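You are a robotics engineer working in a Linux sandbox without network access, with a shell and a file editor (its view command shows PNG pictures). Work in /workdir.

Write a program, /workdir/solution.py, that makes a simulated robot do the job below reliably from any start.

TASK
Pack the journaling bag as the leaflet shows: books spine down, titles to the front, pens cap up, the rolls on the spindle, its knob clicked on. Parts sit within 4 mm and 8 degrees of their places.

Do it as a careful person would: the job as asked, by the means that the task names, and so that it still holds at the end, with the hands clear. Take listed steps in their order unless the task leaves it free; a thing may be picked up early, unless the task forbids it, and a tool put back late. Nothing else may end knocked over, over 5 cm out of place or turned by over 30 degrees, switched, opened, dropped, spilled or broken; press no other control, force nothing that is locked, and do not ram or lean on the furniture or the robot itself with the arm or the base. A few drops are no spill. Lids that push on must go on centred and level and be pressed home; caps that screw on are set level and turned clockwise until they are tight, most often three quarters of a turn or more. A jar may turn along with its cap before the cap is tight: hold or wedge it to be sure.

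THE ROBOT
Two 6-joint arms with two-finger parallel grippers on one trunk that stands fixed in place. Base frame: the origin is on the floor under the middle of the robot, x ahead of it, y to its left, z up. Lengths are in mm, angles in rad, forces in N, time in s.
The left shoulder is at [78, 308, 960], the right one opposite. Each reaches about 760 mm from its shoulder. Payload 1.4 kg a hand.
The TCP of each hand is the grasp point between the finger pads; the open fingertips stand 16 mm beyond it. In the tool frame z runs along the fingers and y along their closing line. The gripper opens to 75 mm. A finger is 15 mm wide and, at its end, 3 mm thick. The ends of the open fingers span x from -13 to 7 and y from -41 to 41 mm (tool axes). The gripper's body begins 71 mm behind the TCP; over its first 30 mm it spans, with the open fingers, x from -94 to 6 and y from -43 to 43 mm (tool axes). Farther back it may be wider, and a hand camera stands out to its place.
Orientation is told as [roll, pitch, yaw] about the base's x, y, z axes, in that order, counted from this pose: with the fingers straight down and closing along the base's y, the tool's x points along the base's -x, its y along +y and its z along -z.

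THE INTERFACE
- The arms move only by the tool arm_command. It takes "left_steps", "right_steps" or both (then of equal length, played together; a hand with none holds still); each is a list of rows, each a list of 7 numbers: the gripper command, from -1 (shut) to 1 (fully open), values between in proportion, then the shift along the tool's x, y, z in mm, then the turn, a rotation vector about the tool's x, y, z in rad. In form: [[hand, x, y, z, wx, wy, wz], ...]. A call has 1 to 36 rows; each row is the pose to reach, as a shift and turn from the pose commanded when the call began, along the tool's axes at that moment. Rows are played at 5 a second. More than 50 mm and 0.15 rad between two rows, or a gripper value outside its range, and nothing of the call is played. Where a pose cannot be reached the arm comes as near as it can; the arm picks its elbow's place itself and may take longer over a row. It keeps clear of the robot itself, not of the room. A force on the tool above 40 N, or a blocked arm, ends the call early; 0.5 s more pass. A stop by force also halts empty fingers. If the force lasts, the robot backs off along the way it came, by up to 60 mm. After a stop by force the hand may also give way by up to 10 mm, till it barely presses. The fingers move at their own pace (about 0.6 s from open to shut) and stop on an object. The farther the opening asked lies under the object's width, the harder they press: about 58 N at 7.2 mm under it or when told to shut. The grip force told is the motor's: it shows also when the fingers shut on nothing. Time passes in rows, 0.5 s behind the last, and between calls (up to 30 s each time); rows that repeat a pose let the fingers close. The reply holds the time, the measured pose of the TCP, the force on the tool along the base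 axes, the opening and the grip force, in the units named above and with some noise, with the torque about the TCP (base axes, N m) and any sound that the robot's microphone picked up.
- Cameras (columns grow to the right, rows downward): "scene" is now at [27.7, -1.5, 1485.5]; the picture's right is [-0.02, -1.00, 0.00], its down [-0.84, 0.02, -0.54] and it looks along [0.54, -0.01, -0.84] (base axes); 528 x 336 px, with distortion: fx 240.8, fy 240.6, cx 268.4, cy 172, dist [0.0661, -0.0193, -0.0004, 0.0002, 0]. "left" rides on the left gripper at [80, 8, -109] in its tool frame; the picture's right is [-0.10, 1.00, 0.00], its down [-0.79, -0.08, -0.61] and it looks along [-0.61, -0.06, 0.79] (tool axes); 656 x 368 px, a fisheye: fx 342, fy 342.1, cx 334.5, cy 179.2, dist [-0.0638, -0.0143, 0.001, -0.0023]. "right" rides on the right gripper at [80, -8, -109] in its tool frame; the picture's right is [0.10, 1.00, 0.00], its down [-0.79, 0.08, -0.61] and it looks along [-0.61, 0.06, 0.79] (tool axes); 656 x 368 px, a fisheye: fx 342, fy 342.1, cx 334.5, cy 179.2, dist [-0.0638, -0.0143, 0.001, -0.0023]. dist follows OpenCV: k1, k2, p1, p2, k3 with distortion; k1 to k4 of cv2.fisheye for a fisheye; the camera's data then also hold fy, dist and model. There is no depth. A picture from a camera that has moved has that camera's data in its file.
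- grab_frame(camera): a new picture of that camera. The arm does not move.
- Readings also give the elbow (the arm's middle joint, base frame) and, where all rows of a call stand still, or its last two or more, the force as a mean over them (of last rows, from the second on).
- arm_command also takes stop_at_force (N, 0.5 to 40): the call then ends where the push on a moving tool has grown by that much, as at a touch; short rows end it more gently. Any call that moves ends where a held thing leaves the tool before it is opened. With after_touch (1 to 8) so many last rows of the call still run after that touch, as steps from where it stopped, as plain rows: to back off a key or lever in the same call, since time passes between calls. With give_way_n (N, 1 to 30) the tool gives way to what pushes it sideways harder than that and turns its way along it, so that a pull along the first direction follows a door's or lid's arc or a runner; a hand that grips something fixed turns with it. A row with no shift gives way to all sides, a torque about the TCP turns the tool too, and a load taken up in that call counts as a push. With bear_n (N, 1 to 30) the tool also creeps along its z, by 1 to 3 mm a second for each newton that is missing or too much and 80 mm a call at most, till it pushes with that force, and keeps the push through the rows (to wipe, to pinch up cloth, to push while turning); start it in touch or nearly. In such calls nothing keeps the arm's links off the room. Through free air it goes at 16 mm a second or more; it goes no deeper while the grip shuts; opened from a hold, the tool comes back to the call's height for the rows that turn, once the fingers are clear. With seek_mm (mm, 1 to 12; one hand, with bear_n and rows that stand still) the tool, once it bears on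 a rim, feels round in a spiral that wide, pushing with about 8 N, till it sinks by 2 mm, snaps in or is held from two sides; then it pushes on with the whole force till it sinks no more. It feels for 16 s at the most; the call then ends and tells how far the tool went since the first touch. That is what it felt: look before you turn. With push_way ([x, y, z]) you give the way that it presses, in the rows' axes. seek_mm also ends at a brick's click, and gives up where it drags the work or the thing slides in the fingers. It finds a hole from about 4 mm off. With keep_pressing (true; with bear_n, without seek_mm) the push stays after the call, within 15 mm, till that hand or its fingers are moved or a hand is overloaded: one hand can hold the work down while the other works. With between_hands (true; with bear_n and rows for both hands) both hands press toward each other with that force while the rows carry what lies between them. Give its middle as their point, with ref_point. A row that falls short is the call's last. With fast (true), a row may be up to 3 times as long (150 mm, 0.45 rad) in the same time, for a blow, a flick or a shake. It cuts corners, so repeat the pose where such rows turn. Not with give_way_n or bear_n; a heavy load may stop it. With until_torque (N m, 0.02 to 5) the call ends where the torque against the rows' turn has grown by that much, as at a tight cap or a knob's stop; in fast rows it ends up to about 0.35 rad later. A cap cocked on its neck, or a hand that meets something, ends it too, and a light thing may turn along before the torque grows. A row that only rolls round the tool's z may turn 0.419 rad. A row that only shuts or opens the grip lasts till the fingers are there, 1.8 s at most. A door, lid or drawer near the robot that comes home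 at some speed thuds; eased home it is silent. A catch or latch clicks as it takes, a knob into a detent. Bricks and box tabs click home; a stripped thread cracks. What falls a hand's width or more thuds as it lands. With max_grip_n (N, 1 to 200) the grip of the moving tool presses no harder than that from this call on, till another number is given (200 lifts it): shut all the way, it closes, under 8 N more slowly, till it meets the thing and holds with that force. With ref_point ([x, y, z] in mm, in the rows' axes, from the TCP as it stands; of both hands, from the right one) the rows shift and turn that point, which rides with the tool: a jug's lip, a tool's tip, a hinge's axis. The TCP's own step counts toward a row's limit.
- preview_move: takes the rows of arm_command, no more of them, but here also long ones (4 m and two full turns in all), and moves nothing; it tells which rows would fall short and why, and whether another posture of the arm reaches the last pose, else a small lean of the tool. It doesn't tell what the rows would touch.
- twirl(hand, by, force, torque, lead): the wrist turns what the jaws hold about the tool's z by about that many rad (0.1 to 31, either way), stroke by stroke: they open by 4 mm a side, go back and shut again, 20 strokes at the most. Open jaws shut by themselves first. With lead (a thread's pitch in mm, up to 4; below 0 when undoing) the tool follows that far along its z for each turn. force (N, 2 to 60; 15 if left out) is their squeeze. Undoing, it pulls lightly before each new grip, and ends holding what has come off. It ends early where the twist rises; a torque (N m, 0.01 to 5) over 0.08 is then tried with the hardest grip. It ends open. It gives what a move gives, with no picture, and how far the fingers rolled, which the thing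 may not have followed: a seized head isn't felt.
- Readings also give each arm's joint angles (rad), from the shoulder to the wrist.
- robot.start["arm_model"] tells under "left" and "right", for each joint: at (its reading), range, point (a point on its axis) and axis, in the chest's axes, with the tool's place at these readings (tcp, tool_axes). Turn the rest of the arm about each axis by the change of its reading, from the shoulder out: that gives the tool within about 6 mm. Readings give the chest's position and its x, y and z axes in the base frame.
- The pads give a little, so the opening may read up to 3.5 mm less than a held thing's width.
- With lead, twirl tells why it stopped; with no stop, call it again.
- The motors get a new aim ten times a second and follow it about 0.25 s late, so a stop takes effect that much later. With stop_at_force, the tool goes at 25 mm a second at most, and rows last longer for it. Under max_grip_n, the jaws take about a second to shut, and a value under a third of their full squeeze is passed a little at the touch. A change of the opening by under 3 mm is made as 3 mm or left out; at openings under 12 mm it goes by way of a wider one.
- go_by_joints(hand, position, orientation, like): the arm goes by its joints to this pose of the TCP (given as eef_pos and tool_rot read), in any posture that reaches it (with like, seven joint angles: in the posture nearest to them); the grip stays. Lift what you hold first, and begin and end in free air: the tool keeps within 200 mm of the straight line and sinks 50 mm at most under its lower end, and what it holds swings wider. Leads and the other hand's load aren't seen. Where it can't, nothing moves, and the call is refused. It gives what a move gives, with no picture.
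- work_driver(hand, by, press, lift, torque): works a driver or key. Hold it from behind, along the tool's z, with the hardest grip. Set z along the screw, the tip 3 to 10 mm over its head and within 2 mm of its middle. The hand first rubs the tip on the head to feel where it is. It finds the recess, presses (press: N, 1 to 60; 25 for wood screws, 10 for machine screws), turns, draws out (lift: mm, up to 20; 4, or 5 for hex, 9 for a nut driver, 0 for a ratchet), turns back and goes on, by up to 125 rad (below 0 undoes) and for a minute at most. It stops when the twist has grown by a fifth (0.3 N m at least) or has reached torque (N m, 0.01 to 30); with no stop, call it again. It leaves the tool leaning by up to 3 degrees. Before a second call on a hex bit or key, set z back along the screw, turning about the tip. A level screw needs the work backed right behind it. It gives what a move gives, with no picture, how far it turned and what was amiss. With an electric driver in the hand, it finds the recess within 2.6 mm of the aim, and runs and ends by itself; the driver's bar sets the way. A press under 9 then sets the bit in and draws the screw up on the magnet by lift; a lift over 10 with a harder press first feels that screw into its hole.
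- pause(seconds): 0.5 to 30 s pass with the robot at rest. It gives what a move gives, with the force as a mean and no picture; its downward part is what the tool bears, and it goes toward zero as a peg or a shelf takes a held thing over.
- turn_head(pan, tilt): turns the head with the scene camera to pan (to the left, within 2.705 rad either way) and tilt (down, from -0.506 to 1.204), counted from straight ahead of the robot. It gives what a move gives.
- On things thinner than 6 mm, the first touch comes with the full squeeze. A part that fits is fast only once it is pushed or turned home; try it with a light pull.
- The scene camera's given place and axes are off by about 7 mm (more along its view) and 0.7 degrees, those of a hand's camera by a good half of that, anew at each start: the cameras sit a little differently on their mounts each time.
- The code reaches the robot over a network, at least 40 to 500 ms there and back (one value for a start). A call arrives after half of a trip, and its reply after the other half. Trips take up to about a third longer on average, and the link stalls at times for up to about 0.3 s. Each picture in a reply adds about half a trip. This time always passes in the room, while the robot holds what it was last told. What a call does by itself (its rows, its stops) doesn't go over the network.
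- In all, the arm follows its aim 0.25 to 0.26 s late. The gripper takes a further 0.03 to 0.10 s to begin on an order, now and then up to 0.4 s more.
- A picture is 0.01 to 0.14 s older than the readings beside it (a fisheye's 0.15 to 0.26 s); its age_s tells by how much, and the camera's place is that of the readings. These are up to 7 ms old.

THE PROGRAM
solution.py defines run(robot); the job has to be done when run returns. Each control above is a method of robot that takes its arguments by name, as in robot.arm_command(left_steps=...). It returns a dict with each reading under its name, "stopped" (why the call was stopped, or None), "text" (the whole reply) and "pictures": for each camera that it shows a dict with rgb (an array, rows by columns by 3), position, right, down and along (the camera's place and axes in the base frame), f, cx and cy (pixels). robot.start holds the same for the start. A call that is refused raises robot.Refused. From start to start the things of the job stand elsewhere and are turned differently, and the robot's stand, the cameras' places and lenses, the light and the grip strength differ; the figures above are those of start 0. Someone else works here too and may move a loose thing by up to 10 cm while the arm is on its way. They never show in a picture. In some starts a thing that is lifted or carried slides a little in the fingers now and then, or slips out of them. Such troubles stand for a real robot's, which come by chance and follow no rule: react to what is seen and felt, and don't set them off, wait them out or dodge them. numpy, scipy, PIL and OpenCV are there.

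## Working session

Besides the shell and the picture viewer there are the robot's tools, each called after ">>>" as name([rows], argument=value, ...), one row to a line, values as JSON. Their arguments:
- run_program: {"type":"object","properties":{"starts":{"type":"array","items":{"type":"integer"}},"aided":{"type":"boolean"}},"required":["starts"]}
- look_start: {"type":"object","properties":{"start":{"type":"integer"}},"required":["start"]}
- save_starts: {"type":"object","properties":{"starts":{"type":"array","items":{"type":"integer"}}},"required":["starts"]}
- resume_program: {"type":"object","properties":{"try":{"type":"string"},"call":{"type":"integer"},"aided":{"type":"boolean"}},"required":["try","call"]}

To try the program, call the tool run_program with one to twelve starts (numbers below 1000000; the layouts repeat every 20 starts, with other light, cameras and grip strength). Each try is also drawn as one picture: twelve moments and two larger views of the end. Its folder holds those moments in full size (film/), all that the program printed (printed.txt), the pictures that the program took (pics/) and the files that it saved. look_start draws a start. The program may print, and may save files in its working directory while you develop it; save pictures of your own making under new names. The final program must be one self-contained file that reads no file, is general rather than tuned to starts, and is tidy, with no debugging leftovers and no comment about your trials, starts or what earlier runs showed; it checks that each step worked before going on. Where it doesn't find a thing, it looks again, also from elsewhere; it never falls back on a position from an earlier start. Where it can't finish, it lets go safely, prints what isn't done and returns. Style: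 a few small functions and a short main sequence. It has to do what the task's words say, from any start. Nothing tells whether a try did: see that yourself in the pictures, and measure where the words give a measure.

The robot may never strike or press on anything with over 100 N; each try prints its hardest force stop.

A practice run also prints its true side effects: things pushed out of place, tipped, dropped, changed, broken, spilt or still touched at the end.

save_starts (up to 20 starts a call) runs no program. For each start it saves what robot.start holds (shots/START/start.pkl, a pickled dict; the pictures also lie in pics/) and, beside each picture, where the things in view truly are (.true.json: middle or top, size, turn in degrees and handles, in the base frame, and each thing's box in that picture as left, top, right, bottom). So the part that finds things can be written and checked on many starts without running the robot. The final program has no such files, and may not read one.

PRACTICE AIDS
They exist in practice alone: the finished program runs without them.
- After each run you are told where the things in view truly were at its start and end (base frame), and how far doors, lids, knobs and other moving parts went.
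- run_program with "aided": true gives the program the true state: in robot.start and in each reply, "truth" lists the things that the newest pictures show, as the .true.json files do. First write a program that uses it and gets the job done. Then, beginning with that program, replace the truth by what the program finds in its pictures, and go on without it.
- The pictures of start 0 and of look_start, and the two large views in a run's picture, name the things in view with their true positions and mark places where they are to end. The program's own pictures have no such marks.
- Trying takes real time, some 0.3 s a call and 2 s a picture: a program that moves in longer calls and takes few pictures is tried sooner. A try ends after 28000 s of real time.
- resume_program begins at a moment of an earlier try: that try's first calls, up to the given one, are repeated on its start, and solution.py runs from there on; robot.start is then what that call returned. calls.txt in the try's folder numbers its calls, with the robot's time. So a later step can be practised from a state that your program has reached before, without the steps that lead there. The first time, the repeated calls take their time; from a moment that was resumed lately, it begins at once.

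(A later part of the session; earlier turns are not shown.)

>>> run_program(starts=[13])

```text
start 13: the program ran to its end; ended at 10 s after 41 calls; force stops 0; side effects: none; picture: runs/013_start13/film.png
truly, at the start (base frame, mm): journaling bag middle [465.0, -49.0, 805.0], turned -97.0 degrees; ticket album middle [353.0, 205.0, 796.0], turned -88.0 degrees; pocket diary middle [391.0, 207.0, 802.0], turned -88.0 degrees; sketchbook middle [429.0, 208.0, 808.0], turned -88.0 degrees; travel journal middle [467.0, 209.0, 816.0], turned -88.0 degrees; felt pen middle [453.0, -322.0, 823.0], turned -87.0 degrees; felt pen middle [496.0, -267.0, 823.0], turned -87.0 degrees; felt pen middle [411.0, -377.0, 823.0], turned -87.0 degrees; felt pen middle [499.0, -319.0, 823.0], turned -87.0 degrees; felt pen middle [456.0, -374.0, 823.0], turned -87.0 degrees; short ruler middle [454.0, -270.0, 831.0], turned -87.0 degrees; paste stick middle [407.0, -325.0, 810.0], turned -87.0 degrees; sleeved eraser middle [358.0, -276.0, 798.0], turned -87.0 degrees; correction roller middle [291.0, -153.0, 786.0], turned -30.0 degrees; peg stamp middle [295.0, -6.0, 780.0], turned -155.0 degrees; small ink pad middle [293.0, -314.0, 777.0], turned 65.0 degrees
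truly, at the end (base frame, mm): journaling bag middle [465.0, -49.0, 805.0], turned -97.0 degrees; ticket album middle [353.0, 205.0, 796.0], turned -88.0 degrees; pocket diary middle [391.0, 207.0, 802.0], turned -88.0 degrees; sketchbook middle [429.0, 208.0, 808.0], turned -88.0 degrees; travel journal middle [467.0, 209.0, 816.0], turned -88.0 degrees; felt pen middle [453.0, -322.0, 823.0], turned -87.0 degrees; felt pen middle [496.0, -267.0, 823.0], turned -87.0 degrees; felt pen middle [411.0, -377.0, 823.0], turned -87.0 degrees; felt pen middle [499.0, -319.0, 823.0], turned -87.0 degrees; felt pen middle [456.0, -374.0, 823.0], turned -87.0 degrees; short ruler middle [454.0, -270.0, 831.0], turned -87.0 degrees; paste stick middle [407.0, -325.0, 810.0], turned -87.0 degrees; sleeved eraser middle [358.0, -276.0, 798.0], turned -87.0 degrees; correction roller middle [291.0, -153.0, 786.0], turned -30.0 degrees; peg stamp middle [295.0, -6.0, 780.0], turned -155.0 degrees; small ink pad middle [293.0, -314.0, 777.0], turned 65.0 degrees
-0.017] rad about the base axes)
[35] 0.5 1.57 1.8 right hand would fall short: row 19, 20, 21 (row 19: joint 4 at its end (1 is at the shoulder); short by 3.0 mm and 0.017 rad; no clear posture reaches the last pose from here; it does with the tool turned by [0.262, 0.017, -0.017] rad about the base axes)
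[36] 0.5 1.86 -1.9 right hand would fall short: row 1, 20, 21 (row 1: joint 4 at its end (1 is at the shoulder); short by 215.0 mm and 1.745 rad; no clear posture reaches the last pose from here; it does with the tool turned by [0.157, -0.192, 0.07] rad about the base axes)
[37] 0.5 1.86 -1.2 right hand would fall short: row 19, 20, 21 (row 19: joint 4 at its end (1 is at the shoulder); short by 3.0 mm and 0.017 rad; no clear posture reaches the last pose from here; it does with the tool turned by [-0.017, -0.244, 0.07] rad about the base axes)
[38] 0.5 1.86 0 right hand would fall short: row 19, 20, 21 (row 19: joint 4 at its end (1 is at the shoulder); short by 4.0 mm and 0.017 rad; no clear posture reaches the last pose from here; it does with the tool turned by [0.227, -0.122, 0.035] rad about the base axes)
[39] 0.5 1.86 1.2 right hand would fall short: row 19, 20, 21 (row 19: joint 4 at its end (1 is at the shoulder); short by 4.0 mm and 0.017 rad; no clear posture reaches the last pose from here; it does with the tool turned by [0.262, -0.017, 0.017] rad about the base axes)
[40] 0.5 1.86 1.8 right hand would fall short: row 19, 20, 21 (row 19: joint 4 at its end (1 is at the shoulder); short by 3.0 mm and 0.017 rad; no clear posture reaches the last pose from here; it does with the tool turned by [0.262, 0.017, 0.0] rad about the base axes)
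[41] every row is in reach
[41] {'at': [0.44715, 0.11798, 0.0, 1.55142, 1.46712, 1.5619, 0.44628], 'range': [[-2.58309, 3.01942], [-1.53589, 2.05949], [0.0, 0.0], [0.03491, 3.05433], [-1.53589, 1.53589], [0.03491, 3.10669], [-2.05949, 2.05949]], 'point': [[60.0, -300.0, -40.9], [78.0, -291.3, 0.0], [78.0, -291.3, 0.0], [106.0, -277.9, 262.2], [331.2, -169.9, 297.8], [367.2, -152.7, 224.0], [331.6, -169.4, 188.5]], 'axis': [[0.0, 0.0, 1.0], [-0.4323, 0.9017, 0.0], [0.0, 0.0, 0.0], [-0.4323, 0.9017, 0.0], [-0.4323, 0.9017, 0.0], [-0.9017, -0.4323, -0.005], [0.0007, 0.0102, -0.9999]], 'slides': [False, False, False, False, False, False, False], 'tcp': [287.7, -168.1, 57.4], 'tool_axes': [[-1.0, -0.0008, -0.0007], [-0.0009, 0.9999, 0.0102], [0.0007, 0.0102, -0.9999]]}
[41] end real 21s cpu 0s {'preview_move': 21}
```

```bash
cd /workdir; cut -c1-150 runs/013_start13/printed.txt | sed 's/right hand would fall short//' | head -40
```

```text
[1] 0.9 1.0 -1.9 every row is in reach
[2] 0.9 1.0 -1.2 : row 21 (row 21: joint 4 at its end (1 is at the shoulder); short by 3.0 mm and 0.035 rad; no clear postu
[3] 0.9 1.0 0 : row 20, 21 (row 20: joint 4 at its end (1 is at the shoulder); short by 4.0 mm and 0.017 rad; no clear post
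[4] 0.9 1.0 1.2 every row is in reach
[5] 0.9 1.0 1.8 every row is in reach
[6] 0.9 1.28 -1.9 : row 21 (row 21: joint 4 at its end (1 is at the shoulder); short by 3.0 mm and 0.035 rad; no clear post
[7] 0.9 1.28 -1.2 : row 20, 21 (row 20: joint 4 at its end (1 is at the shoulder); short by 4.0 mm and 0.017 rad; no clear 
[8] 0.9 1.28 0 : row 20, 21 (row 20: joint 4 at its end (1 is at the shoulder); short by 4.0 mm and 0.017 rad; no clear pos
[9] 0.9 1.28 1.2 every row is in reach
[10] 0.9 1.28 1.8 every row is in reach
[11] 0.9 1.57 -1.9 : row 21 (row 21: joint 4 at its end (1 is at the shoulder); short by 3.0 mm and 0.035 rad; no clear pos
[12] 0.9 1.57 -1.2 : row 20, 21 (row 20: joint 4 at its end (1 is at the shoulder); short by 4.0 mm and 0.017 rad; no clear
[13] 0.9 1.57 0 : row 20, 21 (row 20: joint 4 at its end (1 is at the shoulder); short by 4.0 mm and 0.017 rad; no clear po
[14] 0.9 1.57 1.2 : row 20, 21 (row 20: joint 4 at its end (1 is at the shoulder); short by 4.0 mm and 0.017 rad; no clear 
[15] 0.9 1.57 1.8 every row is in reach
[16] 0.9 1.86 -1.9 : row 1, 21 (row 1: joint 4 at its end (1 is at the shoulder); short by 276.0 mm and 1.693 rad; no clear
[17] 0.9 1.86 -1.2 every row is in reach
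[18] 0.9 1.86 0 : row 20, 21 (row 20: joint 4 at its end (1 is at the shoulder); short by 4.0 mm and 0.017 rad; no clear po
[19] 0.9 1.86 1.2 : row 20, 21 (row 20: joint 4 at its end (1 is at the shoulder); short by 3.0 mm and 0.017 rad; no clear 
[20] 0.9 1.86 1.8 every row is in reach
[21] 0.5 1.0 -1.9 : row 20, 21 (row 20: joint 4 at its end (1 is at the shoulder); short by 5.0 mm and 0.035 rad; no clear 
[22] 0.5 1.0 -1.2 : row 19, 20, 21 (row 19: joint 4 at its end (1 is at the shoulder); short by 4.0 mm and 0.017 rad; no cl
[23] 0.5 1.0 0 : row 19, 20, 21 (row 19: joint 4 at its end (1 is at the shoulder); short by 4.0 mm and 0.017 rad; no clear
[24] 0.5 1.0 1.2 : row 19, 20, 21 (row 19: joint 4 at its end (1 is at the shoulder); short by 3.0 mm and 0.017 rad; no cle
[25] 0.5 1.0 1.8 : row 20, 21 (row 20: joint 4 at its end (1 is at the shoulder); short by 4.0 mm and 0.035 rad; no clear p
[26] 0.5 1.28 -1.9 : row 19, 20, 21 (row 19: joint 4 at its end (1 is at the shoulder); short by 3.0 mm and 0.017 rad; no c
[27] 0.5 1.28 -1.2 : row 19, 20, 21 (row 19: joint 4 at its end (1 is at the shoulder); short by 4.0 mm and 0.017 rad; no c
[28] 0.5 1.28 0 : row 19, 20, 21 (row 19: joint 4 at its end (1 is at the shoulder); short by 4.0 mm and 0.017 rad; no clea
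[29] 0.5 1.28 1.2 : row 19, 20, 21 (row 19: joint 4 at its end (1 is at the shoulder); short by 4.0 mm and 0.017 rad; no cl
[30] 0.5 1.28 1.8 : row 19, 20, 21 (row 19: joint 4 at its end (1 is at the shoulder); short by 3.0 mm and 0.017 rad; no cl
[31] 0.5 1.57 -1.9 : row 19, 20, 21 (row 19: joint 4 at its end (1 is at the shoulder); short by 4.0 mm and 0.017 rad; no c
[32] 0.5 1.57 -1.2 : row 19, 20, 21 (row 19: joint 4 at its end (1 is at the shoulder); short by 4.0 mm and 0.017 rad; no c
[33] 0.5 1.57 0 : row 19, 20, 21 (row 19: joint 4 at its end (1 is at the shoulder); short by 4.0 mm and 0.017 rad; no clea
[34] 0.5 1.57 1.2 : row 19, 20, 21 (row 19: joint 4 at its end (1 is at the shoulder); short by 4.0 mm and 0.017 rad; no cl
[35] 0.5 1.57 1.8 : row 19, 20, 21 (row 19: joint 4 at its end (1 is at the shoulder); short by 3.0 mm and 0.017 rad; no cl
[36] 0.5 1.86 -1.9 : row 1, 20, 21 (row 1: joint 4 at its end (1 is at the shoulder); short by 215.0 mm and 1.745 rad; no c
[37] 0.5 1.86 -1.2 : row 19, 20, 21 (row 19: joint 4 at its end (1 is at the shoulder); short by 3.0 mm and 0.017 rad; no c
[38] 0.5 1.86 0 : row 19, 20, 21 (row 19: joint 4 at its end (1 is at the shoulder); short by 4.0 mm and 0.017 rad; no clea
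[39] 0.5 1.86 1.2 : row 19, 20, 21 (row 19: joint 4 at its end (1 is at the shoulder); short by 4.0 mm and 0.017 rad; no cl
[40] 0.5 1.86 1.8 : row 19, 20, 21 (row 19: joint 4 at its end (1 is at the shoulder); short by 3.0 mm and 0.017 rad; no cl
```

```bash
cd /workdir; ls -la . src dev | head -100; wc -l src/*.py
```

```text
.:
total 108
drwxr-xr-x 10 agent agent  4096 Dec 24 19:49 .
drwxr-xr-x 22 root  root   4096 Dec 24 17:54 ..
drwx------  3 agent agent  4096 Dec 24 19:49 .config
drwxr-xr-x  2 agent agent  4096 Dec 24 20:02 dev
drwxr-xr-x  2 agent agent  4096 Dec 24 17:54 pics
drwxr-xr-x 16 agent agent  4096 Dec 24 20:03 runs
drwxr-xr-x 22 agent agent  4096 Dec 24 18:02 shots
-rw-r--r--  1 agent agent 63316 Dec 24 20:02 solution.py
drwxr-xr-x  2 agent agent  4096 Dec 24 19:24 src
drwxr-xr-x  3 agent agent  4096 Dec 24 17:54 start0
drwxr-xr-x  2 agent agent  4096 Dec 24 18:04 v

dev:
total 200
drwxr-xr-x  2 agent agent  4096 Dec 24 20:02 .
drwxr-xr-x 10 agent agent  4096 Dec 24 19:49 ..
-rw-r--r--  1 agent agent 59804 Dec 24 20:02 all.py
-rw-r--r--  1 agent agent  5258 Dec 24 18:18 ba_bag.py
-rw-r--r--  1 agent agent  5013 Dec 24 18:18 bag.pkl
-rw-r--r--  1 agent agent  6572 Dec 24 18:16 base0.py
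-rwxr-xr-x  1 agent agent   197 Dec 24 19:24 build.sh
-rw-r--r--  1 agent agent  2350 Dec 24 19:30 e1.py
-rw-r--r--  1 agent agent   664 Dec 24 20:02 e2.py
-rw-r--r--  1 agent agent  2030 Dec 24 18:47 feas.py
-rw-r--r--  1 agent agent  1130 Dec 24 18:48 feas2.py
-rw-r--r--  1 agent agent  4608 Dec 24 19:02 fit_all.py
-rw-r--r--  1 agent agent  2046 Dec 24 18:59 fit_finger.py
-rw-r--r--  1 agent agent  2848 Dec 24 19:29 hook.py
-rw-r--r--  1 agent agent  1388 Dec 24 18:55 lib.py
-rw-r--r--  1 agent agent   581 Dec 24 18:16 lm.py
-rw-r--r--  1 agent agent   725 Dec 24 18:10 mont.py
-rw-r--r--  1 agent agent   407 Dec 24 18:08 poses.txt
-rw-r--r--  1 agent agent  3653 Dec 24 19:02 replay0.py
-rw-r--r--  1 agent agent  2556 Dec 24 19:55 replay10.py
-rw-r--r--  1 agent agent  3384 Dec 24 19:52 shapefit.py
-rw-r--r--  1 agent agent  1406 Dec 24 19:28 show.py
-rw-r--r--  1 agent agent  1231 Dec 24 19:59 t.py
-rw-r--r--  1 agent agent  1527 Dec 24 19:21 t2.py
-rw-r--r--  1 agent agent   792 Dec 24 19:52 t3.py
-rw-r--r--  1 agent agent   308 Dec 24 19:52 t4.py
-rw-r--r--  1 agent agent  2204 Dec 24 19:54 t5.py
-rw-r--r--  1 agent agent  1938 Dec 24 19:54 t6.py
-rw-r--r--  1 agent agent   839 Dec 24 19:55 t7.py
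-rw-r--r--  1 agent agent   472 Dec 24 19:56 t8.py
-rw-r--r--  1 agent agent  2407 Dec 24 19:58 t9.py
-rw-r--r--  1 agent agent   603 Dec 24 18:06 ws.py

src:
total 84
drwxr-xr-x  2 agent agent  4096 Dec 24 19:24 .
drwxr-xr-x 10 agent agent  4096 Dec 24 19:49 ..
-rw-r--r--  1 agent agent  4324 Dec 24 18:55 p1_geometry.py
-rw-r--r--  1 agent agent  6273 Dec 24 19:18 p2_solids.py
-rw-r--r--  1 agent agent  7249 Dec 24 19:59 p3_things.py
-rw-r--r--  1 agent agent  6233 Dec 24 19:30 p4_belief.py
-rw-r--r--  1 agent agent 11768 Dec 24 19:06 p5_vision.py
-rw-r--r--  1 agent agent  5262 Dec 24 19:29 p6_arms.py
-rw-r--r--  1 agent agent 10115 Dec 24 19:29 p7_paths.py
-rw-r--r--  1 agent agent  6145 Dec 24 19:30 p8_room.py
-rw-r--r--  1 agent agent  2435 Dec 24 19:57 p9_job.py
  117 src/p1_geometry.py
  126 src/p2_solids.py
  117 src/p3_things.py
  151 src/p4_belief.py
  211 src/p5_vision.py
  104 src/p6_arms.py
  176 src/p7_paths.py
  118 src/p8_room.py
   68 src/p9_job.py
 1188 total
```

```bash
cd /workdir; cat src/p1_geometry.py src/p2_solids.py src/p3_things.py
```

```text
"""Pack the journaling bag as its leaflet shows.

Every thing is a small model of convex solids. The models' outlines are fitted to the camera
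pictures, and one Kalman filter keeps the places of the things together with the errors of the
arms and cameras. Each part is looked at, gripped, measured in the hand, set into its place and
looked at again. Lengths are in mm, angles in rad; poses are 4 x 4 matrices.
"""
import functools
import itertools
from dataclasses import dataclass

import cv2
import numpy as np
from scipy.spatial import ConvexHull, cKDTree
from scipy.spatial.transform import Rotation

TABLE_Z = 750.0
DOWN = np.diag([-1.0, 1.0, -1.0, 1.0])      # the tool's axes with the fingers straight down
inverse = np.linalg.inv


# ---------------------------------------------------------------- poses and kinematics

def shift(x=0.0, y=0.0, z=0.0):
    x, y, z = np.broadcast_arrays(x, y, z)
    pose = np.tile(np.eye(4), x.shape + (1, 1))
    pose[..., :3, 3] = np.stack([x, y, z], -1)
    return pose


def spin(axis, angle):
    """The turn about the x (0), y (1) or z (2) axis."""
    angle = np.asarray(angle, float)
    pose = np.tile(np.eye(4), angle.shape + (1, 1))
    i, j = (axis + 1) % 3, (axis + 2) % 3
    pose[..., i, i] = pose[..., j, j] = np.cos(angle)
    pose[..., j, i], pose[..., i, j] = np.sin(angle), -np.sin(angle)
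    return pose


def pose_of(step):
    """The pose for a shift and a rotation vector, six numbers."""
    step = np.asarray(step, float)
    pose = shift(step[..., 0], step[..., 1], step[..., 2])
    pose[..., :3, :3] = Rotation.from_rotvec(step[..., 3:]).as_matrix()
    return pose


def step_of(pose):
    return np.concatenate([pose[..., :3, 3], Rotation.from_matrix(pose[..., :3, :3]).as_rotvec()], -1)


def apply(pose, points):
    return np.asarray(points, float) @ np.swapaxes(pose[..., :3, :3], -1, -2) + pose[..., None, :3, 3]


def skew(v):
    return np.cross(np.eye(3), np.asarray(v)[..., None, :])


def adjoint(pose):
    """Carries a small step in the pose's own frame over into the frame it is given in."""
    turn = pose[:3, :3]
    return np.block([[turn, skew(pose[:3, 3]) @ turn], [np.zeros((3, 3)), turn]])


def unit(v):
    return v / (np.linalg.norm(v, axis=-1, keepdims=True) + 1e-12)


def heading(pose):
    return np.arctan2(pose[..., 1, 0], pose[..., 0, 0])


def on_table(x, y, yaw):
    return shift(x, y, TABLE_Z) @ spin(2, yaw)


SHOULDER, UPPER_ARM, FOREARM, WRIST = 20.0, 264.0, (245.0, 60.0), 74.0
WRIST_IN_TOOL = np.array([-44.0, 0.0, -166.3])


def arm_base(side):
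    return shift(60.0, -300.0 * side, 960.0)


def link_frames(side, q):
    """Shoulder, elbow, wrist and tool frames for six joint angles; side is 1 for the right arm."""
    q = np.moveaxis(np.asarray(q, float), -1, 0)
    shoulder = arm_base(side) @ spin(2, side * q[0]) @ shift(SHOULDER) @ spin(1, q[1])
    elbow = shoulder @ shift(z=UPPER_ARM) @ spin(1, q[2] - np.pi / 2)
    wrist = elbow @ shift(FOREARM[0], 0, FOREARM[1]) @ spin(1, q[3] - np.pi / 2)
    tool = (wrist @ shift(z=-WRIST) @ spin(0, side * (np.pi / 2 - q[4])) @ spin(2, -side * q[5])
            @ DOWN @ shift(*-WRIST_IN_TOOL))
    return shoulder, elbow, wrist, tool


def forward(side, q):
    return link_frames(side, q)[-1]


def backward(side, tool):
    """The joint angles, elbow up, for a tool pose; the elbow is straight where it is out of reach."""
    tool = inverse(arm_base(side)) @ tool
    wrist = apply(tool, [WRIST_IN_TOOL])[..., 0, :]
    azimuth = np.arctan2(wrist[..., 1], wrist[..., 0])
    turn = spin(2, -azimuth) @ tool @ DOWN
    pitch = np.arctan2(turn[..., 0, 2], turn[..., 2, 2])
    out = np.hypot(wrist[..., 0], wrist[..., 1]) - SHOULDER + WRIST * np.sin(pitch)
    up = wrist[..., 2] + WRIST * np.cos(pitch)
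    fore = np.hypot(*FOREARM)
    bend = np.arccos(np.clip((out ** 2 + up ** 2 - UPPER_ARM ** 2 - fore ** 2) / (2 * UPPER_ARM * fore), -1, 1))
    shoulder = np.arctan2(out, up) - np.arctan2(fore * np.sin(bend), UPPER_ARM + fore * np.cos(bend))
    elbow = bend + np.arctan2(FOREARM[1], FOREARM[0])
    return np.stack([side * azimuth, shoulder, elbow, pitch - shoulder - elbow + np.pi,
                     np.pi / 2 + side * np.arcsin(np.clip(turn[..., 1, 2], -1, 1)),
                     -side * np.arctan2(turn[..., 1, 0], turn[..., 1, 1])], -1)


# ---------------------------------------------------------------- solids and shapes

def box(length, width, low, high, x=0.0, y=0.0):
    return np.array(list(itertools.product((x - length / 2, x + length / 2), (y - width / 2, y + width / 2),
                                           (low, high))))


def drum(diameter, low, high, x=0.0, y=0.0):
    angle = np.linspace(0, 2 * np.pi, 24, endpoint=False)
    ring = np.c_[np.cos(angle), np.sin(angle)] * diameter * 0.503 + (x, y)
    return np.vstack([np.c_[ring, np.full(24, z)] for z in (low, high)])


def hull(*corner_sets):
    return np.vstack(corner_sets)


class Solid:
    """A convex body of one colour, less the convex holes that are cut out of it."""

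    def __init__(self, corners, colour, *holes):
        self.colour, self.holes = np.array(colour, float), holes
        body = ConvexHull(corners)
        self.corners, self.triangles = body.points[body.vertices], body.points[body.simplices]
        self.low, self.high, self.round = corners.min(0), corners.max(0), len(self.corners) > 24
        self.centre = (self.low + self.high) / 2
        self.radius = np.linalg.norm(corners - self.centre, axis=1).max()
        self.planes, face = np.unique(body.equations.round(5) + 0.0, axis=0, return_inverse=True)
        face = face.ravel()
        i, k = np.nonzero(face[:, None] < face[body.neighbors])
        start, end = self.triangles[i, (k + 1) % 3], self.triangles[i, (k + 2) % 3]
        counts = np.ceil(np.linalg.norm(end - start, axis=1) / 1.5).astype(int)
        edge = np.repeat(np.arange(len(i)), counts)
        share = np.concatenate([(np.arange(n) + 0.5) / n for n in counts])[:, None]
        run = (end - start)[edge]
        sides = self.planes[face[i], :3], self.planes[face[body.neighbors[i, k]], :3]
        # Each row: a point on an edge, the piece of edge it stands for, the normals of the two faces.
        self.edges = np.stack([start[edge] + share * run, run / counts[edge, None], sides[0][edge], sides[1][edge]], 1)

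    def span(self, eye, rays):
        """Where rays enter and leave the body, and the normals of the faces there."""
        slope = rays @ self.planes[:, :3].T + 1e-12
        reach = -(self.planes @ np.append(eye, 1)) / slope
        enter, leave = np.where(slope < 0, reach, 0), np.where(slope > 0, reach, np.inf)
        return enter.max(1), leave.min(1), self.planes[enter.argmax(1), :3], self.planes[leave.argmin(1), :3]

    def cast(self, eye, rays):
        """Distance, colour and normal of what the rays hit."""
        depth, leave, normal, _ = self.span(eye, rays)
        colour = np.tile(self.colour, (len(rays), 1))
        for hole in self.holes:
            near = np.flatnonzero(toward(hole, eye, rays))
            first, last, _, wall = hole.span(eye, rays[near])
            inside = (first <= depth[near]) & (depth[near] < last)
            near = near[inside]
            depth[near], colour[near], normal[near] = last[inside], hole.colour, -wall[inside]
        return np.where(depth < leave, depth, np.inf), colour, normal

    def moved(self, pose):
        return Solid(apply(pose, self.corners), self.colour, *[hole.moved(pose) for hole in self.holes])

    def outside(self, points):
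        """How far points lie outside the body; less than zero within it."""
        return (points @ self.planes[:, :3].T + self.planes[:, 3]).max(1)

    def skin(self, gap):
        """Points all over the surface, about `gap` apart."""
        points = []
        for a, b, c in self.triangles:
            n = int(np.linalg.norm([a - b, b - c, c - a], axis=1).max() / gap * 1.5) + 1
            i, j = np.triu_indices(n + 1)
            points.append(a + np.outer(i, b - a) / n + np.outer(n - j, c - a) / n)
        points = np.vstack(points)
        points = points[np.unique((points / gap).round(), axis=0, return_index=True)[1]]
        for hole in self.holes:
            points = points[hole.outside(points) > 0]
        return points


def toward(body, eye, rays):
    """Which rays pass through the sphere round a solid or shape."""
    offset = body.centre - eye
    room = offset @ offset - body.radius ** 2
    return rays @ offset > (np.sqrt(room) if room > 0 else -np.inf)


class Shape:
    """A set of solids in one frame."""

    def __init__(self, *solids):
        self.solids = solids
        corners = np.vstack([solid.corners for solid in solids])
        self.low, self.high, self.round = corners.min(0), corners.max(0), all(solid.round for solid in solids)
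        self.centre = (self.low + self.high) / 2
        self.radius = np.linalg.norm(corners - self.centre, axis=1).max()
        mouths = [hole.edges[hole.edges[:, 0, 2] > hole.corners[:, 2].max() - 1e-3] for solid in solids for hole in solid.holes]
        self.edges = np.vstack([solid.edges for solid in solids] + mouths)
        self.mouth = np.arange(len(self.edges)) >= len(self.edges) - sum(map(len, mouths))

    def skin(self):
        return np.vstack([solid.skin(2.5) for solid in self.solids])

    def contours(self, eye):
        """The edges that may show from a place: the solids' outlines and the mouths of their holes."""
        facing = np.einsum('nij,nj->ni', self.edges[:, 2:], eye - self.edges[:, 0]) > 0
        return self.edges[(facing[:, 0] != facing[:, 1]) | self.mouth, :2]


def cast(scene, eye, rays):
    """Distance and colour of what rays hit first: the table, or one of the scene's shapes at their poses."""
    depth = np.minimum((TABLE_Z - 2 - eye[2]) / np.minimum(rays[:, 2], -1e-6), 3000.0)
    colour = np.tile(TABLE_COLOUR, (len(rays), 1))
    for shape, pose in scene:
        own_eye, own_rays = (eye - pose[:3, 3]) @ pose[:3, :3], rays @ pose[:3, :3]
        passing = np.flatnonzero(toward(shape, own_eye, own_rays))
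        for solid in shape.solids if len(passing) else ():
            near = passing[toward(solid, own_eye, own_rays[passing])]
            if len(near):
                distance, paint, normal = solid.cast(own_eye, own_rays[near])
                hit = distance < depth[near]
                light = 0.78 + 0.22 * normal[hit] @ pose[2, :3]
                depth[near[hit]], colour[near[hit]] = distance[hit], paint[hit] * light[:, None]
    return depth, colour


# ---------------------------------------------------------------- what the things look like

TABLE_COLOUR = np.array([98.0, 71.0, 59.0])
WHITE, CREAM, WOOD, LEATHER = (215, 212, 208), (205, 198, 170), (185, 138, 85), (160, 128, 92)
FELT, CANVAS, SHADE, STEEL = (118, 126, 114), (190, 188, 180), (30, 32, 28), (66, 68, 74)
DECK_Z, RIM_Z, RACK_Z, BLOCK_Z = 55.0, 83.3, 28.0, 36.0      # heights; the deck is the top of the bag's insert
SPINDLE = (85.0, 32.0)
# Cuts through a finger: z, x of its far edge, y of its inner and outer face.
FINGER = [(16, -6, 0.3, 3.3), (-9, -25, 0.3, 7.4), (-50, -64, 3.6, 24), (-63, -64, 4.6, 24)]

# name: length, thickness, height, colour, y of its slot in the bag, y of its slot in the rack
BOOKS = {'ticket album': (125, 10, 80, (140, 105, 165), -0.8, -57), 'pocket diary': (140, 12, 92, (205, 115, 65), 16.7, -19),
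         'sketchbook': (148, 14, 105, (45, 120, 120), 36.0, 19), 'travel journal': (160, 16, 120, (100, 75, 65), 57.3, 57)}
ROLLS = {'teal roll': (35, 135, 130), 'cream roll': (205, 195, 155), 'black roll': (45, 43, 43)}
# name: colour, place in the block; in the bag they stand in this order from the left
PENS = {'red pen': ((185, 45, 48), (0, 23)), 'orange pen': ((200, 105, 35), (-52, 69)), 'green pen': ((65, 150, 75), (52, -23)),
        'blue pen': ((35, 75, 175), (0, 69)), 'purple pen': ((120, 65, 165), (52, 23))}
# The bag's holes. name: x, y, depth, and the diameter or the length and width
HOLES = {**{name: (-45, book[4], 40, book[0] + 3, book[1] + 2) for name, book in BOOKS.items()},
         'eraser': (-99.8, -53.8, 22, 24, 13.8), 'correction roller': (-40, -53.8, 22, 31.8, 17.8),
         'peg stamp': (22, -53.8, 22, 19.7, 19.7), 'ink pad': (85.8, -53.8, 22, 37.8, 18.7),
         'paste stick': (101.8, -20.9, 35, 21.3), 'ruler': (52, -27.9, 45, 27.5, 5.1),
         **{name: (-110 + 30 * i, -27.9, 45, 13.5) for i, name in enumerate(PENS)}}


def bag_shape():
    holes = [Solid((drum if len(size) == 1 else box)(*size, DECK_Z - depth, DECK_Z + 0.01, x, y), SHADE)
             for x, y, depth, *size in HOLES.values()]
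    rim = [apply(shift(x, y, RIM_Z) @ spin(axis, np.pi / 2), drum(5.2, -half, half))
           for x, y, axis, half in ((0, -72.5, 1, 132), (0, 72.5, 1, 132), (-132.5, 0, 0, 72), (132.5, 0, 0, 72))]
    return Shape(Solid(box(266, 146.4, 0, RIM_Z), CANVAS, Solid(box(261.2, 141, 3, RIM_Z + 0.01), CANVAS)),
                 Solid(box(261.2, 141, 3, DECK_Z), FELT, *holes), *[Solid(rod, LEATHER) for rod in rim],
                 Solid(hull(drum(27.6, DECK_Z, 98.3, *SPINDLE), drum(22.5, 98.3, 101, *SPINDLE)), (215, 170, 115)),
                 Solid(hull(drum(7.8, 101, 109.5, *SPINDLE), drum(5.5, 109.5, 111, *SPINDLE)), (215, 170, 115)),
                 Solid(box(44, 0.6, 40, 66, 0, -73.5), (125, 62, 32)))


def rack_shape():
    slots = [Solid(box(length + 4, width + 3, 6, RACK_Z + 0.01, 0, y), (50, 38, 25)) for length, width, _, _, _, y in BOOKS.values()]
    return Shape(Solid(box(180, 150, 0, RACK_Z), WOOD, *slots))


def block_shape():
    pockets = [drum(14.7, 6, BLOCK_Z + 0.01, *at) for _, at in PENS.values()] + [drum(22.3, 18, BLOCK_Z + 0.01, 0, -23)]
    pockets += [box(length, width, 18, BLOCK_Z + 0.01, x, y) for length, width, x, y in (
        (28, 6, -52, 23), (24, 14, -52, -69), (32, 18, -52, -23), (20, 20, 0, -69), (38, 19, 52, -69))]
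    return Shape(Solid(box(160, 175, 0, BLOCK_Z), WOOD, *[Solid(pocket, (70, 55, 40)) for pocket in pockets]))


def book_shape(length, width, height, colour):
    covers = [Solid(box(length, 1.5, 0, height, 0, side * (width - 1.5) / 2), colour) for side in (-1, 1)]
    return Shape(*covers, Solid(box(length, width - 3, 0, 2), colour),
                 Solid(box(length - 4.5, width - 3, 2, height - 3.5), CREAM),
                 Solid(box(length + 0.4, width + 0.4, height - 16, height - 11), (55, 52, 50)),
                 Solid(box(22, 0.3, height * 0.2, height * 0.76, -length * 0.22, -width / 2), CREAM))


def roll_shape(colour):
    return Shape(Solid(drum(41, 0, 15), colour, Solid(drum(33, -0.01, 15.01), CREAM)),
                 Solid(drum(33, 0, 15), CREAM, Solid(drum(30, -0.01, 15.01), (130, 125, 112))))


def pen_shape(colour):
    return Shape(Solid(drum(12, 0, 88), WHITE), Solid(drum(12.2, 61, 67), colour),
                 Solid(hull(drum(12.7, 88, 133), drum(9.5, 133, 135)), colour))


@functools.lru_cache(maxsize=8)
def gripper_shape(side, opening):
    """The fingers and the palm in the tool's axes; side is 1 for the right hand."""
    solids = [Solid(box(100, 100, -101, -70, -44), STEEL), Solid(box(86, 59, -70, -63, -37, -side * (opening / 2 - 5.5)), STEEL)]
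    for way in (-1, 1):
        cuts = [[(x, way * (y + opening / 2), z) for x in (6, far) for y in faces] for z, far, *faces in FINGER]
        solids += [Solid(hull(lower, upper), STEEL) for lower, upper in zip(cuts, cuts[1:])]
    return Shape(*solids)


def part_shapes():
    shapes = {name: book_shape(*book[:4]) for name, book in BOOKS.items()}
    shapes.update({name: roll_shape(colour) for name, colour in ROLLS.items()})
    shapes.update({name: pen_shape(colour) for name, (colour, _) in PENS.items()})
    return shapes | {
        'knob': Shape(Solid(drum(37, 0, 3.5), (100, 68, 48)), Solid(drum(17.5, 3.5, 18), (108, 66, 42))),
        'paste stick': Shape(Solid(drum(20, 0, 12.4), WHITE), Solid(drum(19.2, 12.4, 60.2), (70, 130, 60)),
                             Solid(hull(drum(19.7, 60.2, 84), drum(18, 84, 85)), WHITE)),
        'eraser': Shape(Solid(box(21.6, 11.6, 0, 42), (35, 70, 140)), Solid(box(20.4, 10.8, 42, 60), WHITE)),
        'correction roller': Shape(Solid(box(29, 15, 0, 51), (205, 165, 25)),
                                   Solid(hull(box(25, 11.5, 51, 52), box(8, 11.5, 71, 72)), WHITE)),
        'peg stamp': Shape(Solid(box(18, 18, 0, 60), (205, 160, 105)), Solid(drum(12, 60, 60.6), (135, 50, 42))),
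        'ink pad': Shape(Solid(box(35.4, 16.4, 0, 54), (185, 48, 42)), Solid(box(26, 16.8, 23, 46), WHITE)),
        'ruler': Shape(Solid(box(25.6, 3.6, 0, 150), (215, 200, 150)))}


def homes():
    """Where the parts that come in the rack or the block stand in it."""
    places = {name: ('rack', shift(0, book[5], 6)) for name, book in BOOKS.items()}
    places.update({name: ('block', shift(*at, 6)) for name, (_, at) in PENS.items()})
    return places | {'ruler': ('block', shift(-52, 23, 6)), 'paste stick': ('block', shift(0, -23, 18)),
                     'eraser': ('block', shift(-52, -69, 18))}


@dataclass
class Place:
    """Where a part belongs in the bag, how deep it goes in there, and in how many turns it looks the same."""
    pose: np.ndarray
    depth: float
    turns: int


def leaflet():
    """The parts' places, in the order of the leaflet's steps."""
    alike = dict.fromkeys([*PENS, 'paste stick'], 24) | {'correction roller': 2, 'ink pad': 2, 'peg stamp': 4}
    sunk = [(name, Place(shift(x, y, DECK_Z - depth), depth, alike.get(name, 1))) for name, (x, y, depth, *_) in HOLES.items()]
    stacked = [(name, Place(shift(*SPINDLE, DECK_Z + 15 * i), 45 - 15 * i, 24)) for i, name in enumerate(ROLLS)]
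    return dict(sunk[:len(BOOKS)] + stacked + [('knob', Place(shift(*SPINDLE, 101), 10, 24))] + sunk[len(BOOKS):])
```

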